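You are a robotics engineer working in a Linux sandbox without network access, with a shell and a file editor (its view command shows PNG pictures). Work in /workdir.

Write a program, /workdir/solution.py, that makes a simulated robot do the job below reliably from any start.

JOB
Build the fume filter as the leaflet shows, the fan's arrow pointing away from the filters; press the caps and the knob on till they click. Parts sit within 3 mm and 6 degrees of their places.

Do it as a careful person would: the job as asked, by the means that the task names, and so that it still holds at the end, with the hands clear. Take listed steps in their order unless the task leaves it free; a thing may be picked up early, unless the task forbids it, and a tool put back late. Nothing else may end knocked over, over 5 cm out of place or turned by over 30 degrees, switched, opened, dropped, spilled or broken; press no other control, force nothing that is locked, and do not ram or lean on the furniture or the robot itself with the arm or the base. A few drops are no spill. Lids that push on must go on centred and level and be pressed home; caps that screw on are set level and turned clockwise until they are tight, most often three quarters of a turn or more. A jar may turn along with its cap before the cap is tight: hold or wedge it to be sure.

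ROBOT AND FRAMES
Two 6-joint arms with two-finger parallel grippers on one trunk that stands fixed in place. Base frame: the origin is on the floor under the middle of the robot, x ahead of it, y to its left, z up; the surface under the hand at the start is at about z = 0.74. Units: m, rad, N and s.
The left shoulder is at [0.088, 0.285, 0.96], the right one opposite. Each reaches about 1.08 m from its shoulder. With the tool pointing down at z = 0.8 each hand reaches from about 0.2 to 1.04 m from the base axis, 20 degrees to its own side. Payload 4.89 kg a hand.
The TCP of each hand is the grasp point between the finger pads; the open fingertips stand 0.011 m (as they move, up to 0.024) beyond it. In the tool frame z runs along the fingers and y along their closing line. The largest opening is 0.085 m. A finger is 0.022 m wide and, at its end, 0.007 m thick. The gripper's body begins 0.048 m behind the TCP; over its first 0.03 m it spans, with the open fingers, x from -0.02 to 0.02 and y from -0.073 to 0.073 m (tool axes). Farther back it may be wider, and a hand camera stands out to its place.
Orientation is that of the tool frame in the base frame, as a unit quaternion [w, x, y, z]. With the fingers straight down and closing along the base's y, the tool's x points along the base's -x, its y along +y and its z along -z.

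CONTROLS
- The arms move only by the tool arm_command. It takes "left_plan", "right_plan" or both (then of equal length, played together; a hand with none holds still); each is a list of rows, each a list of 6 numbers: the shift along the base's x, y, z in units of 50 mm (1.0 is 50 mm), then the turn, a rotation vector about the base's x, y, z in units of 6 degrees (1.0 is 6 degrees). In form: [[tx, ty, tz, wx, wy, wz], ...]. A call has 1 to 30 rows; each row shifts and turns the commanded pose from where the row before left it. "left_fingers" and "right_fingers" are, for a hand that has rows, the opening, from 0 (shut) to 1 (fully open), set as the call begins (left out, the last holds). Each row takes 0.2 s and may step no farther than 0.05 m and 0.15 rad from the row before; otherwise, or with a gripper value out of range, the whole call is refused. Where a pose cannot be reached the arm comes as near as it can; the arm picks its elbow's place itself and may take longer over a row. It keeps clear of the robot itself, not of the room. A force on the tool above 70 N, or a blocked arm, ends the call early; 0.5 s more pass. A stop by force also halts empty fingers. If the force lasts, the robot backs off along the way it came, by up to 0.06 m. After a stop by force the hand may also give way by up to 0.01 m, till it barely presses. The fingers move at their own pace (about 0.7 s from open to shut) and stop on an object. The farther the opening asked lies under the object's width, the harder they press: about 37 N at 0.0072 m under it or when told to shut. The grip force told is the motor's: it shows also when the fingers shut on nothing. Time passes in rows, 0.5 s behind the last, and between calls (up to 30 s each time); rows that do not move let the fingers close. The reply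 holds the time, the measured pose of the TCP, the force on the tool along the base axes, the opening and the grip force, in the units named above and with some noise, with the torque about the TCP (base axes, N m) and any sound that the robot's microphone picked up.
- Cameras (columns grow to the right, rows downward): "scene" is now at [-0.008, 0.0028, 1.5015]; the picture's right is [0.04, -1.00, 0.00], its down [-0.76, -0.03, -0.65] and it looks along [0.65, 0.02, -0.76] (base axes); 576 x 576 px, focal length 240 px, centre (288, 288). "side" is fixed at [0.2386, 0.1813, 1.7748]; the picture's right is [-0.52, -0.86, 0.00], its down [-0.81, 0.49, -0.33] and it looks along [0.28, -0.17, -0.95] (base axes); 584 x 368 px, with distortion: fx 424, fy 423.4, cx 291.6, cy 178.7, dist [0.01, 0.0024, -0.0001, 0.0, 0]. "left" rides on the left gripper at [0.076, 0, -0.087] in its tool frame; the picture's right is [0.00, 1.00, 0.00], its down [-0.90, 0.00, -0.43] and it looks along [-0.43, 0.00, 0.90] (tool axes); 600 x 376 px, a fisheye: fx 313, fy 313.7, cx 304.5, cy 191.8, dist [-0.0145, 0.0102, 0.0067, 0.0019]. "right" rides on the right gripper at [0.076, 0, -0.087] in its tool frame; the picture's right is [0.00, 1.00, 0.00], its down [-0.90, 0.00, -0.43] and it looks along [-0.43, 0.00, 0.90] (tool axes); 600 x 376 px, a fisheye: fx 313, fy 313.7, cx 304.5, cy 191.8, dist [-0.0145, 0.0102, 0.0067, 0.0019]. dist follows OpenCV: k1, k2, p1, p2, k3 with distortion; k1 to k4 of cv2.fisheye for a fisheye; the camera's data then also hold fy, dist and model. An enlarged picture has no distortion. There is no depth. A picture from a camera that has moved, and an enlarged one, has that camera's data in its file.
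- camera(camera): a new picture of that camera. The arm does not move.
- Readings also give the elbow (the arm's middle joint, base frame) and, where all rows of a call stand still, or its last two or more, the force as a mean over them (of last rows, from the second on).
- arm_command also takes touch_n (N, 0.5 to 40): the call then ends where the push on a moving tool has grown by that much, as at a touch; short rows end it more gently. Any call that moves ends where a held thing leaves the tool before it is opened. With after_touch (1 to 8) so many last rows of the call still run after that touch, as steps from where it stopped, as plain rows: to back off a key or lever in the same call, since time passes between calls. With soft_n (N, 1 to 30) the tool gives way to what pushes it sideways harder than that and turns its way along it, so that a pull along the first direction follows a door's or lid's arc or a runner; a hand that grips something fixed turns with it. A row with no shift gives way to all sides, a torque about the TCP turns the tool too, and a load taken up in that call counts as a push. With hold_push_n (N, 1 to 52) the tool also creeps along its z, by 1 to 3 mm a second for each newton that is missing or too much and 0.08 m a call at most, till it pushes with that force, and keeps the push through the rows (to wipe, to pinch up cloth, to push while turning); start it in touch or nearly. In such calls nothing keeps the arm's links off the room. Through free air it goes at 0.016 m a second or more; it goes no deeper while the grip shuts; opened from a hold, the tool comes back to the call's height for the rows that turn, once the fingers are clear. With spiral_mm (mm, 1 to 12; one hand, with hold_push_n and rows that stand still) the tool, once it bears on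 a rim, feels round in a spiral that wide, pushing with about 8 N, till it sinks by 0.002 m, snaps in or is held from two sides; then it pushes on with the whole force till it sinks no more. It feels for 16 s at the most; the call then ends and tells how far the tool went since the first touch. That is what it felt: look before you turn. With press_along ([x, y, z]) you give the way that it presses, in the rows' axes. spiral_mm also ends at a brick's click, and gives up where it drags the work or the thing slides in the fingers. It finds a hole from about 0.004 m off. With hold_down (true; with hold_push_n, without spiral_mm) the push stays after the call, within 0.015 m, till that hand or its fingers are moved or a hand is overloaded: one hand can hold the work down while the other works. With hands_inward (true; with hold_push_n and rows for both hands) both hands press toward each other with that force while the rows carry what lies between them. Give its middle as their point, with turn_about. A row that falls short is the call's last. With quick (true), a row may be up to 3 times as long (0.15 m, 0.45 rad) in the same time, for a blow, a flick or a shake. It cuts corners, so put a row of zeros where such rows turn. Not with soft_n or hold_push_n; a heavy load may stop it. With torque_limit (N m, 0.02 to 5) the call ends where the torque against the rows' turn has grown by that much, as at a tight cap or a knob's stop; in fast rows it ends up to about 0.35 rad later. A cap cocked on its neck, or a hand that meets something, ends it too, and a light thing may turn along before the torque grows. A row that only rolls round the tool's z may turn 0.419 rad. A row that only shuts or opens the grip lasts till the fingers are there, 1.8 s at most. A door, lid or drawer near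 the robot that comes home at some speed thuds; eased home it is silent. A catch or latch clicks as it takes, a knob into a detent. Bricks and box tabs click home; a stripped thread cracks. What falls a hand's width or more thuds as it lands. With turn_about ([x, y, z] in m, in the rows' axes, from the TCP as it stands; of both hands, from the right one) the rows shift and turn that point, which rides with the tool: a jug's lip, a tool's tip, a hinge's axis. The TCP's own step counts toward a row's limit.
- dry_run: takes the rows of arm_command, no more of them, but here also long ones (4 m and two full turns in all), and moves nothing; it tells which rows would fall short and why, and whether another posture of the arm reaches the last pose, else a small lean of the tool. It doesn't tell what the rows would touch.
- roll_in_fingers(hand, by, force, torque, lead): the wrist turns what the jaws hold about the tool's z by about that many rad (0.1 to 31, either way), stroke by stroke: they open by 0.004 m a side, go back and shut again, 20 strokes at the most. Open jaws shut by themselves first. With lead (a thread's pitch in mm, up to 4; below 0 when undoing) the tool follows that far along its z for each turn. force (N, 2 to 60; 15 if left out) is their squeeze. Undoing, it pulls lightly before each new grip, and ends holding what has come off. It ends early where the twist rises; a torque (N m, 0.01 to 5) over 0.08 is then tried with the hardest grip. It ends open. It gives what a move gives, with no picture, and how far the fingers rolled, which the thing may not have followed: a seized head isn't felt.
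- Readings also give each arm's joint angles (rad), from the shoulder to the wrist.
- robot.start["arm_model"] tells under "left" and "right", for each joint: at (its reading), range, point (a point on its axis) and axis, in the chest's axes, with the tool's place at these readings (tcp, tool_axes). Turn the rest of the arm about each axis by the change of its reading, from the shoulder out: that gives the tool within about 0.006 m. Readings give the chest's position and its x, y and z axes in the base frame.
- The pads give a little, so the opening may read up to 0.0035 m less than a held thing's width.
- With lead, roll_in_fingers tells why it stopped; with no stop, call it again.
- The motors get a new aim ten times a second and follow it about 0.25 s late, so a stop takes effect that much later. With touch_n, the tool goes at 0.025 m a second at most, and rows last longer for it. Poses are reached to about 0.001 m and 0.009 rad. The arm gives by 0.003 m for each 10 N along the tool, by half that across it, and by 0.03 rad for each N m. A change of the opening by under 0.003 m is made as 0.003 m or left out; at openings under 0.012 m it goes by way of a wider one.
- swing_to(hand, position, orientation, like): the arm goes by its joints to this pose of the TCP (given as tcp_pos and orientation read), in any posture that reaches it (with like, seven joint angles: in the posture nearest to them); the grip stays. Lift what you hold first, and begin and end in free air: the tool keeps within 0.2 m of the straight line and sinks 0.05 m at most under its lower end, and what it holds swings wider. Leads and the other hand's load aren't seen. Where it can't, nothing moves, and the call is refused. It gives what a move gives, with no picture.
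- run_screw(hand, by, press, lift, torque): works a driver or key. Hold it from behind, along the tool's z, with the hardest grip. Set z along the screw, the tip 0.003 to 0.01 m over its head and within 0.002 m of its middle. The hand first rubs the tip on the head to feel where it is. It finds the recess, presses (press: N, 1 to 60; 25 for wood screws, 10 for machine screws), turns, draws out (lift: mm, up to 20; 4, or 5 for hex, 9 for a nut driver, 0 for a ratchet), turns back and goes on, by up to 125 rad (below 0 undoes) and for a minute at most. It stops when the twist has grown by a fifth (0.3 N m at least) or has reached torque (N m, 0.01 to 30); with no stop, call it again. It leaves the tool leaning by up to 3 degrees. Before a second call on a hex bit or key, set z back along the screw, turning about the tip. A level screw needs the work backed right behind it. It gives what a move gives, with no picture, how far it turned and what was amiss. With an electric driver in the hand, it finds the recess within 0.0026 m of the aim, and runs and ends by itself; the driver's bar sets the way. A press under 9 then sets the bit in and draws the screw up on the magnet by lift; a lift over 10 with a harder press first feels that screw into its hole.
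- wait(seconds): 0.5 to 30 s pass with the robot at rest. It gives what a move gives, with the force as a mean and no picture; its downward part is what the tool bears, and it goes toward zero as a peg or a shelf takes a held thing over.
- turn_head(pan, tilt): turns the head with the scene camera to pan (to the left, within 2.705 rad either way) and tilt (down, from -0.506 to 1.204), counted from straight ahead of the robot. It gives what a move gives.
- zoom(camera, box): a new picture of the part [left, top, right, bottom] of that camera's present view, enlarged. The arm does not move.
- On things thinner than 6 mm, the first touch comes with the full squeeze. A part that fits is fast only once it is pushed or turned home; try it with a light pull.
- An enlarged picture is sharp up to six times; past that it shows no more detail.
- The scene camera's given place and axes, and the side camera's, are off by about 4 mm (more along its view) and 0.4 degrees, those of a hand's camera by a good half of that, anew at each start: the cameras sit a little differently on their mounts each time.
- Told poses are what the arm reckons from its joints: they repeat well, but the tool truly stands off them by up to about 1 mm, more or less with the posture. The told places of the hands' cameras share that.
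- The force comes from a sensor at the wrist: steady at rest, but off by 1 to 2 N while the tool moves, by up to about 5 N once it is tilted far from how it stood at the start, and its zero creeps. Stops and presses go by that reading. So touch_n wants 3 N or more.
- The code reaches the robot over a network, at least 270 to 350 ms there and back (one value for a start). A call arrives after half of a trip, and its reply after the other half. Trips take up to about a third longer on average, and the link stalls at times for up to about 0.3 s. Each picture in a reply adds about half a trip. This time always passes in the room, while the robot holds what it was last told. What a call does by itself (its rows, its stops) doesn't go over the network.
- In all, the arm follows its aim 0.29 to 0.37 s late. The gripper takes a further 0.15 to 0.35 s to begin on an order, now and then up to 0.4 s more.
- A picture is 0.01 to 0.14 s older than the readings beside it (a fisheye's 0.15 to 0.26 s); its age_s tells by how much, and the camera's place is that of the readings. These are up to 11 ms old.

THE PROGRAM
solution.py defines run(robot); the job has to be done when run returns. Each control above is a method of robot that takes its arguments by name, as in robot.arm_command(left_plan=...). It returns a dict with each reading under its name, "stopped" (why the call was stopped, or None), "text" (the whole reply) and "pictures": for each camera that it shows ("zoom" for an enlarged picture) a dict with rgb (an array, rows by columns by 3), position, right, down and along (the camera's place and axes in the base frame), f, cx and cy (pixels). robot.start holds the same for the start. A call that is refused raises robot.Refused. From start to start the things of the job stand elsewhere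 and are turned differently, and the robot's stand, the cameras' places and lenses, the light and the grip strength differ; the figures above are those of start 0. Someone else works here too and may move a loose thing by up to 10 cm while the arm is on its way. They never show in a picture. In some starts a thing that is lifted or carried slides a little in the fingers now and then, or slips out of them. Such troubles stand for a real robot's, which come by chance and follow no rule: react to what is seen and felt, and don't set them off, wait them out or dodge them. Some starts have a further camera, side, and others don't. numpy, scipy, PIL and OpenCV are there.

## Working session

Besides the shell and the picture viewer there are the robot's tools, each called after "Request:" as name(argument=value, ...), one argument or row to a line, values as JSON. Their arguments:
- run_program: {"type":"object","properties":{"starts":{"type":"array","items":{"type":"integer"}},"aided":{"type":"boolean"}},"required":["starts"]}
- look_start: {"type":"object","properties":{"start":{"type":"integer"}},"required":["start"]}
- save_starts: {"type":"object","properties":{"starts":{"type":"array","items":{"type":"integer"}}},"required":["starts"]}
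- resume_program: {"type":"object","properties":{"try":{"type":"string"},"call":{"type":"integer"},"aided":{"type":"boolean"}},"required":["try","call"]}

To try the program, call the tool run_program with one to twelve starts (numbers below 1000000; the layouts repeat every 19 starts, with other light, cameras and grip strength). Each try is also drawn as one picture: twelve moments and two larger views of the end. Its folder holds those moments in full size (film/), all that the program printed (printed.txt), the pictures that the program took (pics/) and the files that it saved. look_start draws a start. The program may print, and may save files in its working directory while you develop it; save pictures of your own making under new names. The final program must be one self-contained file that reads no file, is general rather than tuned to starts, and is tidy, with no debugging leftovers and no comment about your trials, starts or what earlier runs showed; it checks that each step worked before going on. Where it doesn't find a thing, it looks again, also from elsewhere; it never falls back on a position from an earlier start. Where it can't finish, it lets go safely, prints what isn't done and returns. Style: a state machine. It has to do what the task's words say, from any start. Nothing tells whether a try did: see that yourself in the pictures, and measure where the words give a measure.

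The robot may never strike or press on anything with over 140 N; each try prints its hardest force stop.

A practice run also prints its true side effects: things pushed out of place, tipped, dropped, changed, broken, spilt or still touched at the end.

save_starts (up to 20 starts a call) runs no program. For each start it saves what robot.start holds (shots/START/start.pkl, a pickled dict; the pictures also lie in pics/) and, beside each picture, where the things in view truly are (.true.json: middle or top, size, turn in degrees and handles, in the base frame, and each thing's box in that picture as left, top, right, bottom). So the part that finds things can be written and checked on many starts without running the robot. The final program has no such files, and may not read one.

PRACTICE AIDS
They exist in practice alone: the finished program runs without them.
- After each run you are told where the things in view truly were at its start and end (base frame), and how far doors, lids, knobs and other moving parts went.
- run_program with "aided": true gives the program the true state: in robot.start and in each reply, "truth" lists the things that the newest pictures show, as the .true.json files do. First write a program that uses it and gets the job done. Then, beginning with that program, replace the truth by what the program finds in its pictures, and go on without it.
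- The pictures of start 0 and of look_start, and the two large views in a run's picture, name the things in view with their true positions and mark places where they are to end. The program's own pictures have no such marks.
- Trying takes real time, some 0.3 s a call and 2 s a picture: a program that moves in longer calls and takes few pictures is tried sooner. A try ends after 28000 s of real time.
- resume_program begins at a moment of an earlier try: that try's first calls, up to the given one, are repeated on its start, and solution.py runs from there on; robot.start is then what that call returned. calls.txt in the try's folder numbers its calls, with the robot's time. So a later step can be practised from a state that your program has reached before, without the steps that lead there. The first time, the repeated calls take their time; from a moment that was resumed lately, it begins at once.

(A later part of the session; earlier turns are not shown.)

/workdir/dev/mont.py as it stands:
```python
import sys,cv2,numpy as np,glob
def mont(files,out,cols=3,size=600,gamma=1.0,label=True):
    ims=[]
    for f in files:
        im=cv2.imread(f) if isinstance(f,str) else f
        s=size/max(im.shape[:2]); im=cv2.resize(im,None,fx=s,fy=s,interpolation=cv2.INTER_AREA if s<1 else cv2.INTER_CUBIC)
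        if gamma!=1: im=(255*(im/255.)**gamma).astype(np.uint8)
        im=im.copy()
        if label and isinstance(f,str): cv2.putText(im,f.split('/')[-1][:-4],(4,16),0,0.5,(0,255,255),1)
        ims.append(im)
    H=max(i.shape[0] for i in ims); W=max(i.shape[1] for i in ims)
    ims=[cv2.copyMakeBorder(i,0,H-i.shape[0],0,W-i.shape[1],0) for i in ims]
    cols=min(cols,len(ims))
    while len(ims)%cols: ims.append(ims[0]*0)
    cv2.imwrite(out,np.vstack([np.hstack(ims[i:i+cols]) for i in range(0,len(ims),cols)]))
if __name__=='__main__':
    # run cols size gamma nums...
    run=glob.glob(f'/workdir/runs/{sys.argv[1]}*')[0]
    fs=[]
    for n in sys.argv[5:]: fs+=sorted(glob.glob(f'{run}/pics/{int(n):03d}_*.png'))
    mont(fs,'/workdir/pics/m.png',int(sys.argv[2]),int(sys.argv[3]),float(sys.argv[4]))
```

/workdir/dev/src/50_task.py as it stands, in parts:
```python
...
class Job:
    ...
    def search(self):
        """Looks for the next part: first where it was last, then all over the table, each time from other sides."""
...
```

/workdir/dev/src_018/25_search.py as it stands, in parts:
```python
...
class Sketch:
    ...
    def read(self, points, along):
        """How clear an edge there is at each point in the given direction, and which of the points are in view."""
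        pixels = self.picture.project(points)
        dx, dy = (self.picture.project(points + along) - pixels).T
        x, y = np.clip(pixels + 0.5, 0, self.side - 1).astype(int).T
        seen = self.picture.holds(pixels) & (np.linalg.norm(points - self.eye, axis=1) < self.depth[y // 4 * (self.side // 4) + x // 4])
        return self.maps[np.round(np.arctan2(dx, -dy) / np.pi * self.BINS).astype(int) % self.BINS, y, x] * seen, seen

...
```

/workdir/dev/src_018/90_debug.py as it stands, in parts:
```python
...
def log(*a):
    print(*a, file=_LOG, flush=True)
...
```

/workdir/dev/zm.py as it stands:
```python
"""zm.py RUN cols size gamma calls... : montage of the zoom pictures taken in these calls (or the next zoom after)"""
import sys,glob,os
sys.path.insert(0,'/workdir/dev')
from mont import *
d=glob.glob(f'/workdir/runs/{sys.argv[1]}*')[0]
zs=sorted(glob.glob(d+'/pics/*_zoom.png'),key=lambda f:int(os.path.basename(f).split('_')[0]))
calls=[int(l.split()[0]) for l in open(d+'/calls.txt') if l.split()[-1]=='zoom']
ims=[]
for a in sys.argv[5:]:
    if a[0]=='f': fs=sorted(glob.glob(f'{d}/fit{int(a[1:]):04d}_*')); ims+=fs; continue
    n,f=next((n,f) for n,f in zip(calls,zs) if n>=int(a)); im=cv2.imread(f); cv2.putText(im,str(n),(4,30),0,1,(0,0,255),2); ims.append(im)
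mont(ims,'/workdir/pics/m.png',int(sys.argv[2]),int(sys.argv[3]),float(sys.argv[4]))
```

```bash
cd /workdir; python3 dev/sum.py 018 | cut -c1-420
```

```text
018_start133 11 built #856 1944s cpu229
   3 post #127: a.86 r0 slid(0.50>0.86 x-2 z5 r-1) h-0.9 c.83
   5 filter #177: a.98 l10H HAND_OVER#184 h-0.3 c.97
   7 cassette #241: a.95 l0 slid(0.39>0.62 x3 z4 r-2) slid(0.62>0.92 x-0 z20 r-0) RECOVER#256height 19.4 at [625. -2. 811. -0. -0. 93.] c.95
   9 grille #287: a.92 l0 slid(0.63>0.82 x-0 z3 r-1) slid(0.82>0.89 x-0 z7 r0) h-1.1 c.99
   10 grille #316: a.65 l0 slid(0.76>0.83 x-0 z6 r-1) h0.2 c.98
   11 window #343: a.91 r0 h20.5 c.69 SEARCH#373 a.91 r0 slid(0.31>0.69 x1 z7 r3) MISS 96.9 MISS 96.7 MISS 96.9 MISS 96.6 PUT_BACK#449 SEARCH#456 a.87 r0 MISS 96.8 MISS 96.9 MISS 96.9 MISS 96.9 PUT_BACK#528 SEARCH#537 a.77 r0 MISS 96.9 MISS 96.4 MISS 96.2 MISS 96.6 PUT_BACK#614 SEARCH#621 a.79 r0 MISS 96.9 MISS 96.1 MISS 97.0 MISS 96.7 PUT_BACK#697 SEARCH#705 a.91 r0 MISS 97.0 MISS 96.8 MISS 96.6 MISS 96.5 PUT_BACK#7
018_start136 19 built #527 1259s cpu142
   11 window #328: a.86 r36 slid(0.55>0.63 x3 z-2 r0) h19.9 c.73
   17 cap #481: SEARCH#481 a.92 l0 snap h-0.3
   18 knob #507: a.88 l8 slid(0.57>0.68 x-0 z-0 r-3) snap h-3.1
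018_start137 19 built #773 1828s cpu219
   6 cassette #206: a.94 l0 slid(0.49>0.90 x0 z7 r0) h0.2 c.96
   9 grille #284: a.92 l0 RECOVER#292height 37.4 at [559. 227. 830. 0. -0. 90.] SEARCH#293 a.92 l0 MISS 96.9 MISS 96.9 RECOVER#345height 58.1 at [725. -71. 850. 0. 0. 94.] c.99
   10 grille #350: a.91 l0 MISS 97.1 MISS 96.5 MISS 96.5 MISS 97.1 PUT_BACK#427 SEARCH#434 a.94 l0 slid(0.69>0.84 x1 z4 r4) h-0.3 c.99
   13 lid #532: a.97 r0 slid(0.44>0.90 x0 z7 r0) h0.2 c.94
   18 knob #654: a.10 SEARCH#656 a.13 SEARCH#664 a.79 l10> a.29 SEARCH#687 a.55 r45> a.14 SEARCH#711 a.64 r45> a.00 r45> a.84 r10 snap h-3.9
018_start138 19 built #539 1340s cpu145
   0 post #0: a.80 r10 slid(0.67>0.76 x-3 z5 r-0) h-1.4 c.80
   2 post #101: a.82 r0 slid(0.66>0.79 x-1 z4 r-0) h0.0 c.82
   7 cassette #230: a.95 l0 slid(0.61>0.93 x0 z6 r-0) h-0.0 c.96
   17 cap #488: SEARCH#488 a.83 l0 snap h-1.7
018_start139 19 built #572 1449s cpu153
   8 fan #257: a.95 l0> a.91 r0 h-0.4 c.94
   16 cap #493: a.81 l10 h-2.6 c.41 HIGH0.55 PRESS#519 snap
   17 cap #523: SEARCH#523 a.85 r0 snap h-2.4
018_start140 19 built #565 1404s cpu180
   5 filter #180: a.74 l10H HAND_OVER#187 h0.3 c.96
   12 window #377: SEARCH#377 a.86 r0 h20.4 c.87
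   14 cap #437: a.88 r0 SEARCH#447 a.91 r10 snap h-1.0
018_start142 19 built #751 1994s cpu252
   0 post #0: a.87 r0 RECOVER#53height 37.4 at [ 636. -329. 830. 0. -0. 84.] SEARCH#54 a.85 r0 RECOVER#81height 69.3 at [ 704. -168. 862. -0. 0. 90.] c.76
   1 post #86: a.83 r0 thud RECOVER#94height 123.1 at [723. 33. 916. -0. -0. 90.] SEARCH#95 a.68 l3 slid(0.74>0.87 x2 z-2 r1) h0.2 c.79
   2 post #128: a.84 r0 RECOVER#136height 36.4 at [ 640. -269. 830. 0. -0. 77.] SEARCH#137 a.66 r0H HAND_OVER#150 h0.6 c.81
   3 post #183: a.84 r0 slid(0.59>0.85 x-1 z4 r-1) h-1.0 c.84
   6 cassette #265: a.79 l0 slid(0.67>0.93 x-1 z3 r-0) h0.1 c.95
   9 grille #341: a.92 l0 MISS 96.8 MISS 96.5 MISS 96.5 h2.5 c.99
   11 window #447: a.70 r0 RECOVER#455height 36.9 at [ 692. -360. 829. 0. 0. -3.] SEARCH#456 a.73 r0 h20.5 c.80
   12 window #492: a.84 r0 slid(0.42>0.67 x-1 z5 r3) h17.1 c.85
   13 lid #524: a.95 r0 slid(0.50>0.85 x-2 z3 r0) h-0.1 c.94
   16 cap #594: a.87 l45> a.04 l45> slid(0.31>0.72 x1 z4 r4) a.97 r0 snap h-3.3
   17 cap #645: SEARCH#645 a.84 l0 snap h-2.8
   18 knob #675: a.81 l45> slid(0.61>0.74 x1 z0 r2) a.14 SEARCH#693 a.65 l45> a.17 l45> a.99 r10 snap h-4.2
018_start143 19 built #533 1289s cpu166
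   12 window #363: SEARCH#363 a.84 r0 h20.0 c.85
   14 cap #426: a.90 l0 slid(0.46>0.79 x-2 z1 r1) snap h-3.0
   16 cap #470: a.84 l0 slid(0.31>0.74 x-3 z0 r0) snap h-3.5
   17 cap #491: a.90 l0 slid(0.42>0.74 x-2 z0 r0) snap h-3.0
018_start147 19 built #554 1374s cpu167
   3 post #127: a.88 r0 slid(0.74>0.82 x-0 z3 r-0) h0.7 c.83
   5 filter #181: a.88 l10 slid(0.47>0.90 x1 z5 r-1) h0.1 c.98
   8 fan #256: a.96 l0 RECOVER#263height 36.7 at [662. 255. 829. -0. 0. 90.] SEARCH#264 a.95 l9 h-0.6 c.95
018_start149 19 built #655 1670s cpu226
   0 post #0: a.85 r0 RECOVER#65height 35.3 at [ 804. -1. 828. -119. -135. 0.] c.78
   3 post #125: a.79 r0 slid(0.69>0.84 x-1 z4 r0) h-0.3 c.81
   6 cassette #201: a.92 l0 slid(0.56>0.63 x3 z-4 r-1) slid(0.63>0.90 x-1 z14 r0) h-0.5 c.96
   8 fan #252: a.95 l0 slid(0.34>0.90 x1 z10 r0) h0.3 c.94
   9 grille #278: a.88 l0 slid(0.81>0.88 x-1 z6 r1) h0.4 c.99
   10 grille #303: a.91 l0 thud RECOVER#312height 123.1 at [626. 79. 916. 0. -0. 23.] SEARCH#313 a.99 l0DRAG SHOVE#324 SEARCH#326 a.96 l0PUSH SHOVE#336 SEARCH#339 a.79 l0DRAG SHOVE#349 SEARCH#351 a.79 l0DRAG SHOVE#362 SEARCH#364 a.89 l0H HAND_OVER#378 h-2.4 c.99
   17 cap #570: a.91 l45> a.07 l0> a.03 l45> slid(0.62>0.70 x-2 z2 r0) a.82 l0 snap h-1.2
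018_start150 17 built #843 2185s cpu291
   3 post #129: a.84 r0 h-0.5 c.62 HIGH0.83
   5 filter #178: a.98 l10H HAND_OVER#185 h-0.1 c.96
   16 cap #481: a.90 l0 a.84 l0 snap h-0.4
   17 cap #509: a.89 l0 a.91 l0 a.85 l36DRAG SHOVE#525 SEARCH#527 a.92 l0 a.83 l0 a.95 l20PUSH SHOVE#550 SEARCH#553 a.91 l10 a.75 l10 a.00 l20PUSH a.02 l20PUSH SHOVE#581 SEARCH#584 a.69 l10 a.79 l10 a.87 l20DRAG SHOVE#609 SEARCH#611 a.58 l13> a.72 l17> a.50 SEARCH#633 a.56 l20PUSH SHOVE#643 SEARCH#646 a.90 l25> a.99 l0> a.99 l0> a.05 l0> a.04 l0> a.06 l0> a.05 l0> a.05 l0> a.05 l0> a.04 l0> a.06 l0> a.06 l0> a.00 l0>
018_start151 19 built #563 1328s cpu164
   17 cap #498: a.00 SEARCH#500 a.00 l45> slid(0.68>0.78 x1 z-1 r4) a.92 l0 snap h-2.5
```

```bash
cd /workdir; cat dev/lg.sh; dev/lg.sh 018_start133 343 412 170
```

```text
#!/bin/bash
# lg.sh RUN FROM TO : log lines between two call numbers
awk -v a=$2 -v b=$3 '{if(match($0,/#[0-9]+/)) n=substr($0,RSTART+1,RLENGTH-1)+0} n>=a&&n<=b' /workdir/runs/$1*/log.txt | sed -E 's/ +/ /g; s/stopped in row ([0-9]+) \([a-z]+ hand\): /r\1 /; s/; the row.s line, as far along as the tool got//' | cut -c1-${4:-170}
 fit#343 assembly s=2 q=0.73 [ 0.2 -0.13 -0.14 0.02 -0.01 0. ]
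 fit#343 end grille s=0.6 q=0.98 [ 0. -0.04 0. 0.01 0. 0.12]
 fit#343 end grille s=1 q=0.96 [-0. -0.01 -1.77 0.01 -0. 0.13]
 fit#343 end grille s=1 q=0.89 [-0.5 -0.02 -8.41 0.01 -0.06 0.13]
 fit#343 end grille s=1 q=0.69 [ -1.24 0.02 -10.35 0. -1.09 0.28]
 fit#343 end grille s=1 q=0.61 [ -2. 0.02 -15.28 0. -1.5 0.23]
choose [11 side window] #343 863s cpu 133 
 #344 871s l 18r [ 350. 447.6 1170.1] F [-0.6 0.7 -0.2] o 85.2 
inspect [11 side window] #344 871s cpu 135 
 #345 876s r 19r fingers=1.0 [ 638.1 -284.3 904.6] F [ 0. 0.3 -0.1] o 85.2 
 fit#346 side window s=4 q=0.73 [-3.27 -0.09 0.16 0.25 1.34 0.06]
 merit=0.91
approach [11 side window] #346 876s cpu 137 right cost 0.3 final True tilt 0 of side window way [0.038, 0.299] at [ 635. -271. 790. 0. -0. -179.]
 #347 881s r 7r fingers=0.19 [ 634.5 -285.3 870.4] F [ 0.3 0. -0.1] o 16.0 
 settled 0 [-0.26 -0.15 0.4 ] [-0.16 -0. 0.18]
 #348 884s r 11r touch_n=5 [ 634.9 -285.1 835. ] F [-0.1 0.1 0.1] o 16.0 
grip [11 side window] #348 884s cpu 137 
 #349 887s r 5r fingers=0.0 [ 635.1 -285.1 835. ] F [ 1. 0.4 0. ] o 4.8 
 #350 888s r 1r [ 635.1 -285.1 835. ] F [ 1.1 0. -0.1] o 4.8 
 #351 890s r 6r [ 634.4 -285.2 874.6] F [-0.2 0.3 -1.5] o 4.8 
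carry [11 side window] #351 890s cpu 137 
 #352 894s r 14r [ 634.3 11.7 960.9] F [-0.3 -0.2 -0.7] o 4.8 
 fit#354 assembly s=6 q=0.76 [-1.09 -0.66 0.66 0. -0.02 0.06]
align [11 side window] #354 894s cpu 137 
 #355 897s r 5r [ 633.2 11.5 939.9] F [-0.2 0.2 -1. ] o 4.8 
 fit#357 assembly s=1.5 q=0.80 [-0.11 0.34 0.11 0.01 -0.03 0.02]
 #358 902s l 14r fingers=1.0 [ 497.9 161.9 1029.6] F [-0.3 -1. 1.6] o 85.2 
 fit#359 assembly s=2 q=0.60 [ 1.41 0.57 -1.52 -0.03 0.05 -0.28]
 fit#359 side window s=0.6 q=0.64 [-0.58 0.89 -0.52 -0.01 0.12 0.05]
 fit#359 side window s=4 q=0.65 [-0.64 0.94 -0.6 -0.04 0.11 0.04]
 fit#359 side window s=4 q=0.65 [-0.62 0.9 -7.59 -0.04 0.11 0.04]
 fit#359 side window s=4 q=0.65 [ -0.6 0.86 -14.58 -0.04 0.11 0.04]
 #360 905s r 5r [ 673.7 13.9 931.8] F [-0.2 0.2 -1.2] o 4.8 
 #361 907s r 7r [ 674.2 13.9 931.4] F [ 0.5 0.2 -0.7] o 4.8 
 #362 910s r 7r [ 673.8 13.8 931.8] F [-0.1 -0.2 -0.9] o 4.8 
 settled 2 [-0.14 0.02 0.08] [-0.2 0.09 0.07]
insert [11 side window] #362 910s cpu 137 height 94.1
 #363 913s r 12r touch_n=6 [ 673.8 13.6 916.1] F [ 0.3 0. -0.8] o 4.8 
 #364 917s r 12r touch_n=6 [ 674. 13.7 862. ] F [-0.1 0. -1. ] o 4.8 
 #365 918s r 4r touch_n=6 [ 674. 13.6 858.2] F [-0.1 -0.2 -0.5] o 4.8 
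release [11 side window] #365 918s cpu 137 height 20.5
 #366 921s r 5r fingers=0.15 [ 674. 13.6 858.3] F [ 0.1 0. 0.3] o 12.7 
 #367 922s r 1r [ 674. 13.6 858.3] F [ 0.1 -0.3 0. ] o 12.7 
 #368 924s r 5r [ 673.9 13.7 888.3] F [ 0.3 0.2 -0.9] o 12.7 
check [11 side window] #368 924s cpu 137 
 #369 926s r 7r [ 673. 14.6 907.9] F [ 0.1 -0.2 -0.7] o 12.7 
 #370 929s r 5r fingers=1.0 [ 673. 14.6 907.9] F [-0.1 -0.1 -0.5] o 85.2 
 #371 931s r 1r [ 673. 14.5 907.9] F [-0.4 -0.2 -0.8] o 85.2 
 fit#372 assembly s=2 q=0.76 [-0.2 -0.33 -0.5 0.01 -0. -0.04]
 fit#373 assembly s=2 q=0.61 [ 1.61 0.82 -0.96 -0.04 0.04 -0.25]
 fit#373 side window s=0.6 q=0.69 [ 0.22 0.01 -0.01 0.05 -0.03 0.18]
 fit#373 side window s=1 q=0.68 [ 0.23 0.01 -5.01 0.07 -0.05 0.19]
 fit#373 side window s=1 q=0.64 [ 0.18 -1.48 -9.86 -0.48 -0.06 0.18]
 fit#373 side window s=1 q=0.57 [ -0.06 -0.58 -13.52 0.79 0.15 0.18]
 fit#373 side window s=1 q=0.37 [-0.35 0.19 -1.83 0.76 -0.45 0.07]
search [11 side window] #373 931s cpu 138 
 #374 937s r 19r [ 349.6 -392.7 1170. ] F [-0.1 0.1 -0.1] o 85.2 
 #375 942s l 17r fingers=1.0 [ 601.4 -51.1 1044.4] F [ 0.7 0.7 1.3] o 85.2 
 #377 946s l 12r fingers=1.0 [ 712.2 36.7 1025.4] F [-0.9 1.2 0.7] o 85.2 
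 #379 950s l 15r fingers=1.0 [ 598.9 105.5 1044.2] F [-0.1 -0.4 1.3] o 85.2 
 stock [ 672. 28. 792.] new: gone: [] moved: []
choose [11 side window] #380 950s cpu 148 
 #381 965s l 16r [ 350. 447.2 1170.4] F [ 0.4 0.5 0.3] o 85.2 
inspect [11 side window] #381 965s cpu 148 
 #382 970s r 19r fingers=1.0 [ 686.3 -284. 905.1] F [-0.3 -0.1 0.3] o 85.2 
 fit#383 side window s=4 q=0.73 [-1.23 -0.14 0.27 0.22 1.4 -0.1 ]
 merit=0.91
approach [11 side window] #383 970s cpu 149 right cost 0.3 final True tilt 0 of side window way [-0.012, 0.299] at [ 684. -271. 790. 0. 0. -179.]
 #384 975s r 7r fingers=0.19 [ 684.5 -285. 870. ] F [-0.1 -0.2 -0.3] o 15.6 
 settled 0 [-0.15 -0.46 0. ] [-0.08 0.08 -0.25]
 #385 978s r 10r touch_n=5 [ 684.5 -284.9 834.1] F [ 0.5 -0.1 0.1] o 15.6 
grip [11 side window] #385 978s cpu 149 
 #386 980s r 5r fingers=0.0 [ 684.9 -285. 834.1] F [ 2.4 -0.3 -0.2] o 5.2 
 #387 981s r 1r [ 684.9 -284.9 834.1] F [ 2.3 -0.4 -0.3] o 5.2 
 #388 984s r 6r [ 684.6 -284.8 874.4] F [-0.4 -0.1 -1.8] o 4.8 
carry [11 side window] #388 984s cpu 149 
 #389 987s r 14r [ 633.9 12.1 959.7] F [-0.4 -0.3 -2. ] o 4.8 
 fit#391 assembly s=6 q=0.67 [-0.85 -1.22 0.31 0.01 0.02 -0.03]
align [11 side window] #391 987s cpu 150 
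 #392 990s r 5r [ 632.8 10.8 939.5] F [-0.1 0. -1.4] o 4.8 
 fit#394 assembly s=1.5 q=0.74 [ 0.1 0.02 -0.48 0.02 0.02 0.07]
 #395 996s l 14r fingers=1.0 [ 539. 201.7 1028.9] F [-0.3 -0.7 1.3] o 85.2 
 fit#396 assembly s=2 q=0.55 [ 1.73 0.28 -1.48 -0.07 0.08 -0.31]
 fit#396 side window s=0.6 q=0.31 [ 0.21 0.67 -0.13 -0.1 -0.17 0.06]
 fit#396 side window s=4 q=0.69 [ 0.75 0.72 6.97 -0.15 3.27 -0.04]
 fit#396 side window s=4 q=0.68 [ 0.77 0.72 -0.01 -0.14 3.28 -0.04]
 fit#396 side window s=4 q=0.68 [ 0.8 0.71 -6.99 -0.14 3.28 -0.03]
 #397 998s r 5r [ 674.3 11. 936.9] F [-0.4 -0.1 -1.5] o 4.8 
 #398 1001s r 7r [ 673.2 10.6 936.6] F [-0.6 0.1 -1.4] o 4.8 
 #399 1003s r 7r [ 673.6 10.8 936.8] F [ 0. -0.5 -0.9] o 4.8 
 settled 2 [-0.18 0. -0.11] [ 0.13 -0.02 0.08]
insert [11 side window] #399 1003s cpu 150 height 93.9
 #400 1007s r 12r touch_n=6 [ 674.2 11.2 924.3] F [ 0. 0.3 1. ] o 4.8 r12 TOUCH 
 #401 1008s r 3r [ 674. 11.1 939.8] F [-0.5 0.3 -1.6] o 4.8 
carry [11 side window] #401 1008s cpu 150 height 96.9
 #402 1011s r 7r [ 633.8 8.5 966.2] F [ 0.5 -0.3 -1.5] o 4.8 
 fit#404 assembly s=6 q=0.69 [-0.11 -0.01 0.24 0.03 0.01 -0.02]
align [11 side window] #404 1011s cpu 150 
 #405 1014s r 5r [ 634.1 9. 944.9] F [-0.2 -0.1 -1.2] o 4.8 
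 fit#407 assembly s=1.5 q=0.77 [-0.05 -0.05 0.21 0.04 0.02 -0.01]
 fit#408 assembly s=2 q=0.55 [ 1.84 0.46 -1.97 -0.07 0.08 -0.27]
 fit#408 side window s=0.6 q=0.73 [ 0.28 0.42 -0.68 -0.04 0.02 0.03]
 fit#408 side window s=4 q=0.73 [ 0.28 0.44 -0.76 -0.05 0.04 0.03]
 fit#408 side window s=4 q=0.73 [-0.06 0.41 -7.74 -0.05 0.04 0.03]
 fit#408 side window s=4 q=0.73 [ -0.41 0.39 -14.72 -0.05 0.03 0.03]
 #409 1018s r 5r [ 673.6 11.6 936.9] F [-0.6 0.1 -1.3] o 4.8 
 #410 1020s r 7r [ 674.4 11.1 936.7] F [-0.5 -0.2 -1.1] o 4.8 
 #411 1023s r 7r [ 673.6 11.3 936.7] F [-0.2 0.3 -0.8] o 4.8 
 #412 1025s r 7r [ 674.1 11.4 936.8] F [-0.6 -0.2 -1.1] o 4.8 
 settled 3 [ 0.18 0.2 0.08] [ 0.03 -0.07 0.07]
insert [11 side window] #412 1025s cpu 151 height 94.1
```

```bash
cd /workdir; dev/lg.sh 018_start137 350 460 150 | grep -v "s=4\|#[0-9]* [0-9]*s l [0-9]*r \[" | head -80
```

```text
 fit#350 assembly s=2 q=0.81 [-0.43 -0.02 0.1 0. -0.01 -0.01]
 fit#350 end grille s=0.6 q=0.99 [-0.03 0.41 -0. -0.13 -0.01 0.1 ]
 fit#350 end grille s=1 q=0.90 [-0.98 0.31 0.88 -0.16 -1.31 0.14]
 fit#350 end grille s=1 q=0.89 [-1.35 0.28 -8.6 -0.19 -1.02 0.14]
 fit#350 end grille s=1 q=0.45 [ 0.83 0.39 2.14 -0.04 0.14 -0.17]
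 fit#350 end grille s=1 q=0.51 [-0.74 0.3 -8.2 0.05 -0.71 -0.18]
choose [10 end grille] #350 827s cpu 139 
inspect [10 end grille] #350 827s cpu 140 
 #351 834s l 17r fingers=1.0 [ 693.6 421.1 904.8] F [ 0.4 -0.9 0. ] o 84.8 
 merit=0.91
approach [10 end grille] #352 834s cpu 141 left cost 0.7 final True tilt 0 of end grille way [0.017, -0.293] at [ 694. 422. 790. 0. 0. 90.]
 #353 839s l 7r fingers=0.19 [ 694.1 422. 870.4] F [ 0.4 -0.4 -0.1] o 16.4 
 settled 0 [ 0.17 0.38 0.4 ] [ 0.34 0.46 -0.19]
 #354 842s l 11r touch_n=5 [ 693.8 421.9 831.7] F [ 0.3 -0.9 0. ] o 16.4 
grip [10 end grille] #354 842s cpu 141 
 #355 844s l 5r fingers=0.0 [ 693.9 421.6 831.8] F [ 0.1 -1.6 -0.1] o 4.8 
carry [10 end grille] #357 847s cpu 141 
 fit#360 assembly s=6 q=0.73 [ 0.6 -0.05 -0.12 0.04 0.01 -0.06]
 fit#360 end grille s=0.6 q=0.89 [-0.28 0.81 -0.02 0.09 -0.17 0.03]
align [10 end grille] #360 851s cpu 142 
 fit#363 assembly s=1.5 q=0.73 [-0.16 0.05 0.01 0.05 0.01 -0.03]
 fit#363 end grille s=0.6 q=0.88 [ 0.03 0.26 -0.21 0.03 -0.07 -0.07]
 settled 3 [ 0.14 -0. 0.15] [-0.1 -0.14 0.11]
insert [10 end grille] #367 864s cpu 142 height 94.2
 #368 867s l 12r touch_n=6 [ 710.7 127.3 911.8] F [ 1.1 -1.2 -0.1] o 4.8 
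 #369 871s l 15r touch_n=6 [ 710.9 127.2 847.1] F [ 0.4 -0.8 -0.5] o 4.8 
 #370 874s l 12r touch_n=6 [ 710.5 127.1 837.5] F [ 0.1 -1.1 0.3] o 4.8 r11 TOUCH 
 fit#371 end grille s=0.6 q=0.90 [-0.34 -0.06 -0.26 -0.04 -0.05 -0.09]
carry [10 end grille] #372 878s cpu 142 height 97.1
 fit#375 assembly s=6 q=0.74 [-0.21 -0.2 -0.07 0.03 0.01 0.12]
 fit#375 end grille s=0.6 q=0.85 [ 1.14 0.09 0.34 -0.04 -0.02 -0.05]
align [10 end grille] #375 880s cpu 142 
 fit#378 assembly s=1.5 q=0.73 [ 0.08 0.14 0.06 0.04 0.01 0.03]
 fit#378 end grille s=0.6 q=0.89 [-0.09 0.24 0.04 -0. 0.01 0. ]
 settled 1 [-0.08 0.12 -0.05] [ 0.11 -0.18 0.1 ]
insert [10 end grille] #380 888s cpu 143 height 94.0
 #381 892s l 12r touch_n=6 [ 711. 127. 913.] F [ 0. -0.1 -0.3] o 4.8 
 #382 896s l 15r touch_n=6 [ 711.3 126.8 845.5] F [ 0.3 -1. -0.1] o 4.8 
 #383 898s l 10r touch_n=6 [ 711.5 126.5 837.5] F [ 0.4 -0.9 0.6] o 4.8 r9 TOUCH 
 fit#384 end grille s=0.6 q=0.84 [-0.22 -0.03 -0.22 -0.02 -0.08 -0.02]
carry [10 end grille] #385 902s cpu 143 height 96.5
 fit#388 assembly s=6 q=0.76 [ 0.01 0.08 -0.04 0.02 0.01 0.01]
 fit#388 end grille s=0.6 q=0.85 [ 0.12 -0.07 -0.14 -0.07 0.01 -0.03]
align [10 end grille] #388 904s cpu 143 
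 fit#391 assembly s=1.5 q=0.74 [-0. -0.08 0.14 0.04 0.01 -0.01]
 fit#391 end grille s=0.6 q=0.88 [ 0.25 0.02 0.07 0.05 0.01 0.03]
 settled 3 [-0.27 0.15 -0.46] [ 0.15 -0.23 0.13]
insert [10 end grille] #395 917s cpu 143 height 93.5
 #396 920s l 12r touch_n=6 [ 711.1 126.3 912.6] F [ 0.4 -1.2 -0.5] o 4.8 
 #397 924s l 15r touch_n=6 [ 711.2 126.7 846.5] F [-0.3 -0.8 -0.6] o 4.8 
 #398 927s l 11r touch_n=6 [ 711.5 126.2 837.5] F [ 0.6 -0.9 0.9] o 4.8 r10 TOUCH 
 fit#399 end grille s=0.6 q=0.83 [-0.08 0.07 -0.04 0.05 -0.02 -0.01]
carry [10 end grille] #400 931s cpu 143 height 96.5
 fit#403 assembly s=6 q=0.72 [-0.23 0.06 -0.13 0.04 0.01 0.01]
 fit#403 end grille s=0.6 q=0.91 [ 0.32 -0.03 -0.03 -0.01 0.05 -0.03]
align [10 end grille] #403 933s cpu 144 
 fit#406 assembly s=1.5 q=0.72 [ 0.32 0.05 0.04 0.05 0.01 -0.03]
 fit#406 end grille s=0.6 q=0.88 [-0.46 0.09 -0.03 -0.07 -0.02 0.01]
 settled 1 [ 0.12 -0.2 -0.17] [ 0.07 -0.33 0.17]
insert [10 end grille] #408 941s cpu 144 height 93.8
 #409 944s l 12r touch_n=6 [ 711.4 127.2 912.6] F [-0.1 -0.5 -0.8] o 4.8 
 #410 948s l 15r touch_n=6 [ 711.5 127.3 846.6] F [ 0. -0.9 0.1] o 4.8 
 #411 951s l 11r touch_n=6 [ 711.6 126.8 837.4] F [ 0.4 -1.1 0.5] o 4.8 r10 TOUCH 
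 fit#412 end grille s=0.6 q=0.93 [-0.12 -0.25 -0.02 -0.17 0.02 -0.02]
carry [10 end grille] #413 955s cpu 144 height 97.1
 fit#416 assembly s=6 q=0.74 [-0.05 -0.03 0.14 -0.01 0.01 0.09]
 fit#416 end grille s=0.6 q=0.87 [ 0.38 0.11 -0.01 0.18 -0.07 0.01]
align [10 end grille] #416 957s cpu 144 
 fit#419 assembly s=1.5 q=0.74 [-0.34 -0.07 -0.14 0. 0.01 -0.05]
 fit#419 end grille s=0.6 q=0.87 [ 0.14 -0.15 0.04 0.01 0.04 0.02]
 settled 2 [ 0.23 -0.16 -0.47] [ 0.04 0. 0.12]
insert [10 end grille] #422 968s cpu 145 height 93.5
 #423 971s l 12r touch_n=6 [ 710.7 126.8 912.6] F [ 0.2 -0.8 -0.5] o 4.8 
 #424 975s l 15r touch_n=6 [ 710.7 126.8 846.4] F [ 0.1 -0.7 -0.3] o 4.8 
 #425 978s l 11r touch_n=6 [ 711.1 126.5 837.7] F [ 0.3 -0.9 1. ] o 4.8 r10 TOUCH 
 fit#426 end grille s=0.6 q=0.84 [-0.25 0.06 -0.27 0.04 -0.11 0. ]
put_back [10 end grille] #427 981s cpu 145 
set_down [10 end grille] #427 981s cpu 145 
 fit#429 end grille s=0.6 q=0.79 [ 0.15 0.1 0.35 -0.08 -0.1 0.01]
 settled 0 [-0.48 0.45 0.03] [ 0.06 0.14 -0.11]
```

```bash
cd /workdir; dev/lg.sh 018_start137 350 372 150 | grep "grille s=\|r \[" ; echo; dev/lg.sh 018_start137 293 345 150 | grep "grille s=0.6\|TOUCH\|grip\|touch_n=5\|insert\|release"; echo;  dev/lg.sh 018_start142 341 420 150 | grep "grille s=0.6\|TOUCH\|grip\|touch_n=5\|insert\|release"; python3 dev/zm.py 018_start137 3 450 0.7 f359 f362 f371
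```

```text
 fit#350 end grille s=0.6 q=0.99 [-0.03 0.41 -0. -0.13 -0.01 0.1 ]
 fit#350 end grille s=1 q=0.90 [-0.98 0.31 0.88 -0.16 -1.31 0.14]
 fit#350 end grille s=1 q=0.89 [-1.35 0.28 -8.6 -0.19 -1.02 0.14]
 fit#350 end grille s=1 q=0.45 [ 0.83 0.39 2.14 -0.04 0.14 -0.17]
 fit#350 end grille s=1 q=0.51 [-0.74 0.3 -8.2 0.05 -0.71 -0.18]
 fit#352 end grille s=4 q=0.91 [ 0.16 0.2 -0.01 -0.02 -0.04 -0.07]
 #356 845s l 1r [ 693.9 421.6 831.8] F [ 0.4 -2.3 -0.2] o 4.8 
 #357 847s l 6r [ 693.7 421.6 871.8] F [ 0.2 -0.2 -0.5] o 4.8 
 #358 851s l 14r [ 730.2 129.5 957.7] F [-0.2 -0.9 -0.8] o 4.8 
 fit#360 end grille s=0.6 q=0.89 [-0.28 0.81 -0.02 0.09 -0.17 0.03]
 fit#360 end grille s=4 q=0.89 [-0.32 0.8 0.03 0.1 -0.22 0.05]
 fit#360 end grille s=4 q=0.89 [-0.37 0.8 -6.92 0.1 -0.22 0.05]
 fit#360 end grille s=4 q=0.89 [ -0.43 0.8 -13.86 0.1 -0.22 0.04]
 #361 854s l 5r [ 730.7 129.3 936.5] F [ 0.6 -0.7 -0.6] o 4.8 
 fit#363 end grille s=0.6 q=0.88 [ 0.03 0.26 -0.21 0.03 -0.07 -0.07]
 fit#363 end grille s=4 q=0.88 [ 0.08 0.27 -0.34 0.02 -0.09 -0.1 ]
 fit#363 end grille s=4 q=0.88 [ 0.17 0.29 -7.26 0.02 -0.09 -0.1 ]
 fit#363 end grille s=4 q=0.88 [ 0.25 0.3 -14.2 0.02 -0.09 -0.09]
 #364 857s l 5r [ 710.9 126.8 928.3] F [ 0.4 -0.7 -0.6] o 4.8 
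 #365 859s l 7r [ 711.3 127.2 928.5] F [ 0.7 -0.4 -0.1] o 4.8 
 #366 862s l 7r [ 710.3 127.5 928.5] F [-0.4 -0.9 -0.4] o 4.8 
 #367 864s l 7r [ 710.7 127.4 928.6] F [ 0.5 -0.4 -0.1] o 4.8 
 fit#371 end grille s=0.6 q=0.90 [-0.34 -0.06 -0.26 -0.04 -0.05 -0.09]
 fit#371 end grille s=4 q=0.95 [-1.43 -0.06 0.56 -0.04 -0.75 -0.13]
 fit#371 end grille s=4 q=0.92 [-0.03 -0.1 -1.66 -0.07 0.83 -0.05]
 fit#371 end grille s=4 q=0.70 [-0.07 -0.1 -3.15 -0.07 0.91 0.04]
 #372 878s l 11r [ 710. 127.2 931.3] F [ 0. -0.8 -0.9] o 4.8 

 #303 741s l 11r touch_n=5 [ 559. 227.1 832.6] F [-0.2 -0.8 0.1] o 15.6 
grip [9 end grille] #303 741s cpu 136 
 fit#309 end grille s=0.6 q=0.89 [ 0.02 0.71 0.02 0.13 -0.23 0.11]
 fit#312 end grille s=0.6 q=0.91 [-0.32 -0.14 -0.04 -0.04 -0.08 -0.09]
insert [9 end grille] #316 763s cpu 137 height 94.2
 #319 773s l 11r touch_n=6 [725.9 -71.9 838.6] F [ 0.4 -0.7 1.6] o 4.8 r10 TOUCH 
 fit#320 end grille s=0.6 q=0.84 [ 0.41 0.37 0.1 0.27 -0.24 -0.09]
 fit#324 end grille s=0.6 q=0.86 [ 0.13 -0.1 -0.3 -0.28 -0.02 -0.02]
 fit#327 end grille s=0.6 q=0.84 [ 0.22 0.33 0.3 0. 0.09 -0.02]
insert [9 end grille] #330 790s cpu 138 height 94.3
 #333 800s l 11r touch_n=6 [726.6 -72.5 838.8] F [ 0.3 -0.6 1.4] o 4.8 r10 TOUCH 
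 fit#334 end grille s=0.6 q=0.86 [-0.36 0.08 -0.05 0.06 0.14 -0.06]
 fit#338 end grille s=0.6 q=0.83 [ 0.36 -0.05 -0.04 -0.14 -0.16 0.02]
 fit#341 end grille s=0.6 q=0.83 [-0.37 0.01 0.14 -0.02 0.1 -0.03]
insert [9 end grille] #343 814s cpu 138 height 94.3

 #346 935s l 11r touch_n=5 [ 705.6 327.6 832.3] F [ 0.2 -0.3 0.4] o 16.4 
grip [9 end grille] #346 935s cpu 182 
 fit#352 end grille s=0.6 q=0.84 [ 0.23 -1.35 0.22 -0.12 -0.56 -0.2 ]
 fit#355 end grille s=0.6 q=0.83 [ 0. 0.11 0.06 0.12 -0.22 0.03]
insert [9 end grille] #361 966s cpu 182 height 93.8
 #364 976s l 11r touch_n=6 [ 656.7 -170.1 838.7] F [-0.5 -0.2 1.4] o 4.8 r10 TOUCH 
 fit#365 end grille s=0.6 q=0.91 [-0.25 0.11 -0.16 0.08 0.01 -0. ]
 fit#369 end grille s=0.6 q=0.85 [ 0.23 -0.03 0.1 -0.08 0.01 0.01]
 fit#372 end grille s=0.6 q=0.83 [-0.03 -0.14 0.03 -0.02 -0.01 0.01]
insert [9 end grille] #374 992s cpu 183 height 94.3
 #377 1003s l 11r touch_n=6 [ 656.5 -169.6 838.6] F [-0.1 -1.1 1.6] o 4.8 r10 TOUCH 
 fit#378 end grille s=0.6 q=0.84 [-0.14 0.12 -0.05 0.08 0.01 0.02]
 fit#382 end grille s=0.6 q=0.83 [-0.09 -0.17 0.05 -0. 0.03 -0.01]
 fit#385 end grille s=0.6 q=0.84 [ 0.14 0.2 0.04 -0.11 -0.03 0.03]
insert [9 end grille] #393 1034s cpu 184 height 93.0
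 #396 1045s l 12r touch_n=6 [ 655.7 -170.4 838.4] F [ 0.1 -0.7 0.8] o 4.8 r12 TOUCH 
 fit#397 end grille s=0.6 q=0.82 [-0.23 -0.19 -0.12 -0.13 0.01 -0.04]
 fit#401 end grille s=0.6 q=0.83 [ 0.29 0.01 0.11 0.11 -0.02 -0.03]
 fit#404 end grille s=0.6 q=0.84 [-0.05 0.24 0.01 0.02 -0.01 0.02]
insert [9 end grille] #410 1070s cpu 184 height 93.7
 #413 1081s l 11r touch_n=6 [ 656.3 -169.5 838.3] F [-0.1 -0.6 1.2] o 4.8 r11 TOUCH 
 fit#414 end grille s=0.6 q=0.84 [-0.13 -0.19 0.05 -0.13 0.07 0. ]
release [9 end grille] #414 1081s cpu 184 height 2.5
```

```bash
cd /workdir; cat > dev/ins.py <<'E'
import sys,glob,re
for d in sorted(glob.glob(f'/workdir/runs/{sys.argv[1]}*')):
    L=open(d+'/log.txt').read().split('\n'); out=[]
    for i,l in enumerate(L):
        if l.startswith('grip') and sys.argv[2] in l:
            z0=float(re.search(r'\[ ?([-\d.]+) +([-\d.]+) +([-\d.]+) *\]',L[i+1]).group(3))
        if l.startswith('insert') and sys.argv[2] in l:
            k=i+1
            while L[k].startswith('    #') and 'TOUCH' not in L[k] and 'touch_n' in L[k+1]: k+=1
            m=re.search(r'(\d+)r .*?\[ ?([-\d.]+) +([-\d.]+) +([-\d.]+) *\] F \[ *([-\d.]+) +([-\d.]+) +([-\d.]+)',L[k])
            r=re.search(r'row (\d+)',L[k])
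            if m: out.append(f"{float(m.group(4))-z0:.1f}({r.group(1) if r else '-'}/{m.group(1)},{m.group(7)})")
    print(d.split('/')[-1],' '.join(out))
E
python3 dev/ins.py 018 grille;  python3 dev/ins.py 018 cassette; python3 dev/ins.py 018 post
```

```text
018_start133 9.1(8/11,0.9) 8.8(11/11,0.9)
018_start136 3.2(-/11,4.9) 3.0(-/11,5.5)
018_start137 6.0(10/11,1.6) 6.2(10/11,1.4) 61.1(5/15,0.1) 5.7(11/12,0.3) 5.7(9/10,0.6) 5.7(10/11,0.9) 5.6(10/11,0.5) 5.9(10/11,1.) 4.6(-/11,4.5)
018_start138 3.1(-/11,5.4) 3.1(-/11,4.1)
018_start139 3.1(-/11,3.) 3.0(-/11,6.4)
018_start140 3.1(-/11,3.7) 3.2(11/11,0.)
018_start142 6.4(10/11,1.4) 6.3(10/11,1.6) 6.1(12/12,0.8) 6.0(11/11,1.2) 3.3(11/11,1.2)
018_start143 2.8(11/11,1.2) 2.9(11/11,1.6)
018_start147 3.0(-/11,4.7) 3.0(-/11,5.9)
018_start149 9.2(11/11,2.2) 78.4(-/11,-0.2)
018_start150 2.8(-/11,3.5) 3.1(11/11,0.5)
018_start151 3.1(-/11,3.) 3.1(11/11,-0.2)
018_start133 3.2(-/17,4.7)
018_start136 3.4(-/16,3.9) 3.2(-/16,3.5)
018_start137 10.3(12/16,1.) 2.8(-/16,3.3)
018_start138 2.9(-/16,2.7) 9.4(14/16,0.2)
018_start139 2.9(-/17,4.) 2.9(16/16,-0.5)
018_start140 3.0(-/16,2.4) 2.6(17/17,-0.1)
018_start142 6.1(-/17,5.2) 3.3(-/17,4.5)
018_start143 3.1(-/16,4.9) 2.8(-/16,3.8)
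018_start147 3.2(-/17,5.2) 3.3(-/16,2.8)
018_start149 16.3(-/17,4.4) 2.9(-/16,4.3)
018_start150 3.0(-/17,3.8) 3.2(-/16,3.8)
018_start151 3.1(-/16,3.) 3.1(-/16,3.7)
018_start133 2.9(12/12,0.4) 2.8(-/11,3.8) 3.0(11/11,0.2) 7.0(9/11,0.6)
018_start136 2.8(-/11,3.8) 2.8(-/12,5.4) 2.7(11/11,0.4) 3.1(-/11,5.1)
018_start137 2.9(-/11,5.1) 3.0(-/11,4.7) 3.1(-/11,5.1) 3.0(12/12,1.7)
018_start138 5.4(10/11,0.7) 5.2(-/11,5.6) 5.6(9/11,1.2) 2.9(-/11,5.)
018_start139 2.7(-/11,5.9) 2.7(11/11,1.7) 3.3(-/11,7.2) 2.7(11/11,0.8)
018_start140 2.5(-/11,4.4) 3.2(-/11,2.8) 2.8(-/11,4.2) 3.0(-/11,3.9)
018_start142 72.3(5/18,0.1) 0.0(-/11,4.2) 61.3(11/11,1.4) 5.4(10/11,1.9)
018_start143 2.8(11/11,1.1) 3.2(-/11,3.1) 3.1(12/12,1.3) 3.0(-/11,4.)
018_start147 3.2(11/11,0.8) 3.0(-/12,3.8) 3.2(11/11,1.3) 5.6(11/11,1.5)
018_start149 38.1(14/18,0.7) 3.2(-/11,3.4) 3.1(-/11,4.1) 5.9(-/11,4.1)
018_start150 2.9(11/11,0.5) 3.1(11/11,0.6) 3.0(-/11,3.2) 2.8(-/11,4.5)
018_start151 3.3(-/11,3.7) 2.9(11/11,0.2) 3.0(-/11,4.) 3.0(-/11,4.4)
```

```bash
cd /workdir; ls runs/018_start137/fit03[5-7]* runs/018_start136/fit0*grille*; python3 dev/zm.py 018_start137 3 560 0.7 f360 f363 f371
```

```text
runs/018_start136/fit0276_grille4.jpg
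runs/018_start136/fit0284_grille0.6.jpg
runs/018_start136/fit0284_grille4.jpg
runs/018_start136/fit0287_grille0.6.jpg
runs/018_start136/fit0287_grille4.jpg
runs/018_start136/fit0301_grille0.6.jpg
runs/018_start136/fit0301_grille1.jpg
runs/018_start136/fit0303_grille4.jpg
runs/018_start136/fit0311_grille0.6.jpg
runs/018_start136/fit0311_grille4.jpg
runs/018_start136/fit0314_grille0.6.jpg
runs/018_start136/fit0314_grille4.jpg
runs/018_start136/fit0328_grille0.6.jpg
runs/018_start136/fit0328_grille1.jpg
runs/018_start137/fit0350_assembly2.jpg
runs/018_start137/fit0350_grille0.6.jpg
runs/018_start137/fit0350_grille1.jpg
runs/018_start137/fit0352_grille4.jpg
runs/018_start137/fit0360_assembly6.jpg
runs/018_start137/fit0360_grille0.6.jpg
runs/018_start137/fit0360_grille4.jpg
runs/018_start137/fit0363_assembly1.5.jpg
runs/018_start137/fit0363_grille0.6.jpg
runs/018_start137/fit0363_grille4.jpg
runs/018_start137/fit0371_grille0.6.jpg
runs/018_start137/fit0371_grille4.jpg
runs/018_start137/fit0375_assembly6.jpg
runs/018_start137/fit0375_grille0.6.jpg
runs/018_start137/fit0375_grille4.jpg
runs/018_start137/fit0378_assembly1.5.jpg
runs/018_start137/fit0378_grille0.6.jpg
runs/018_start137/fit0378_grille4.jpg
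```

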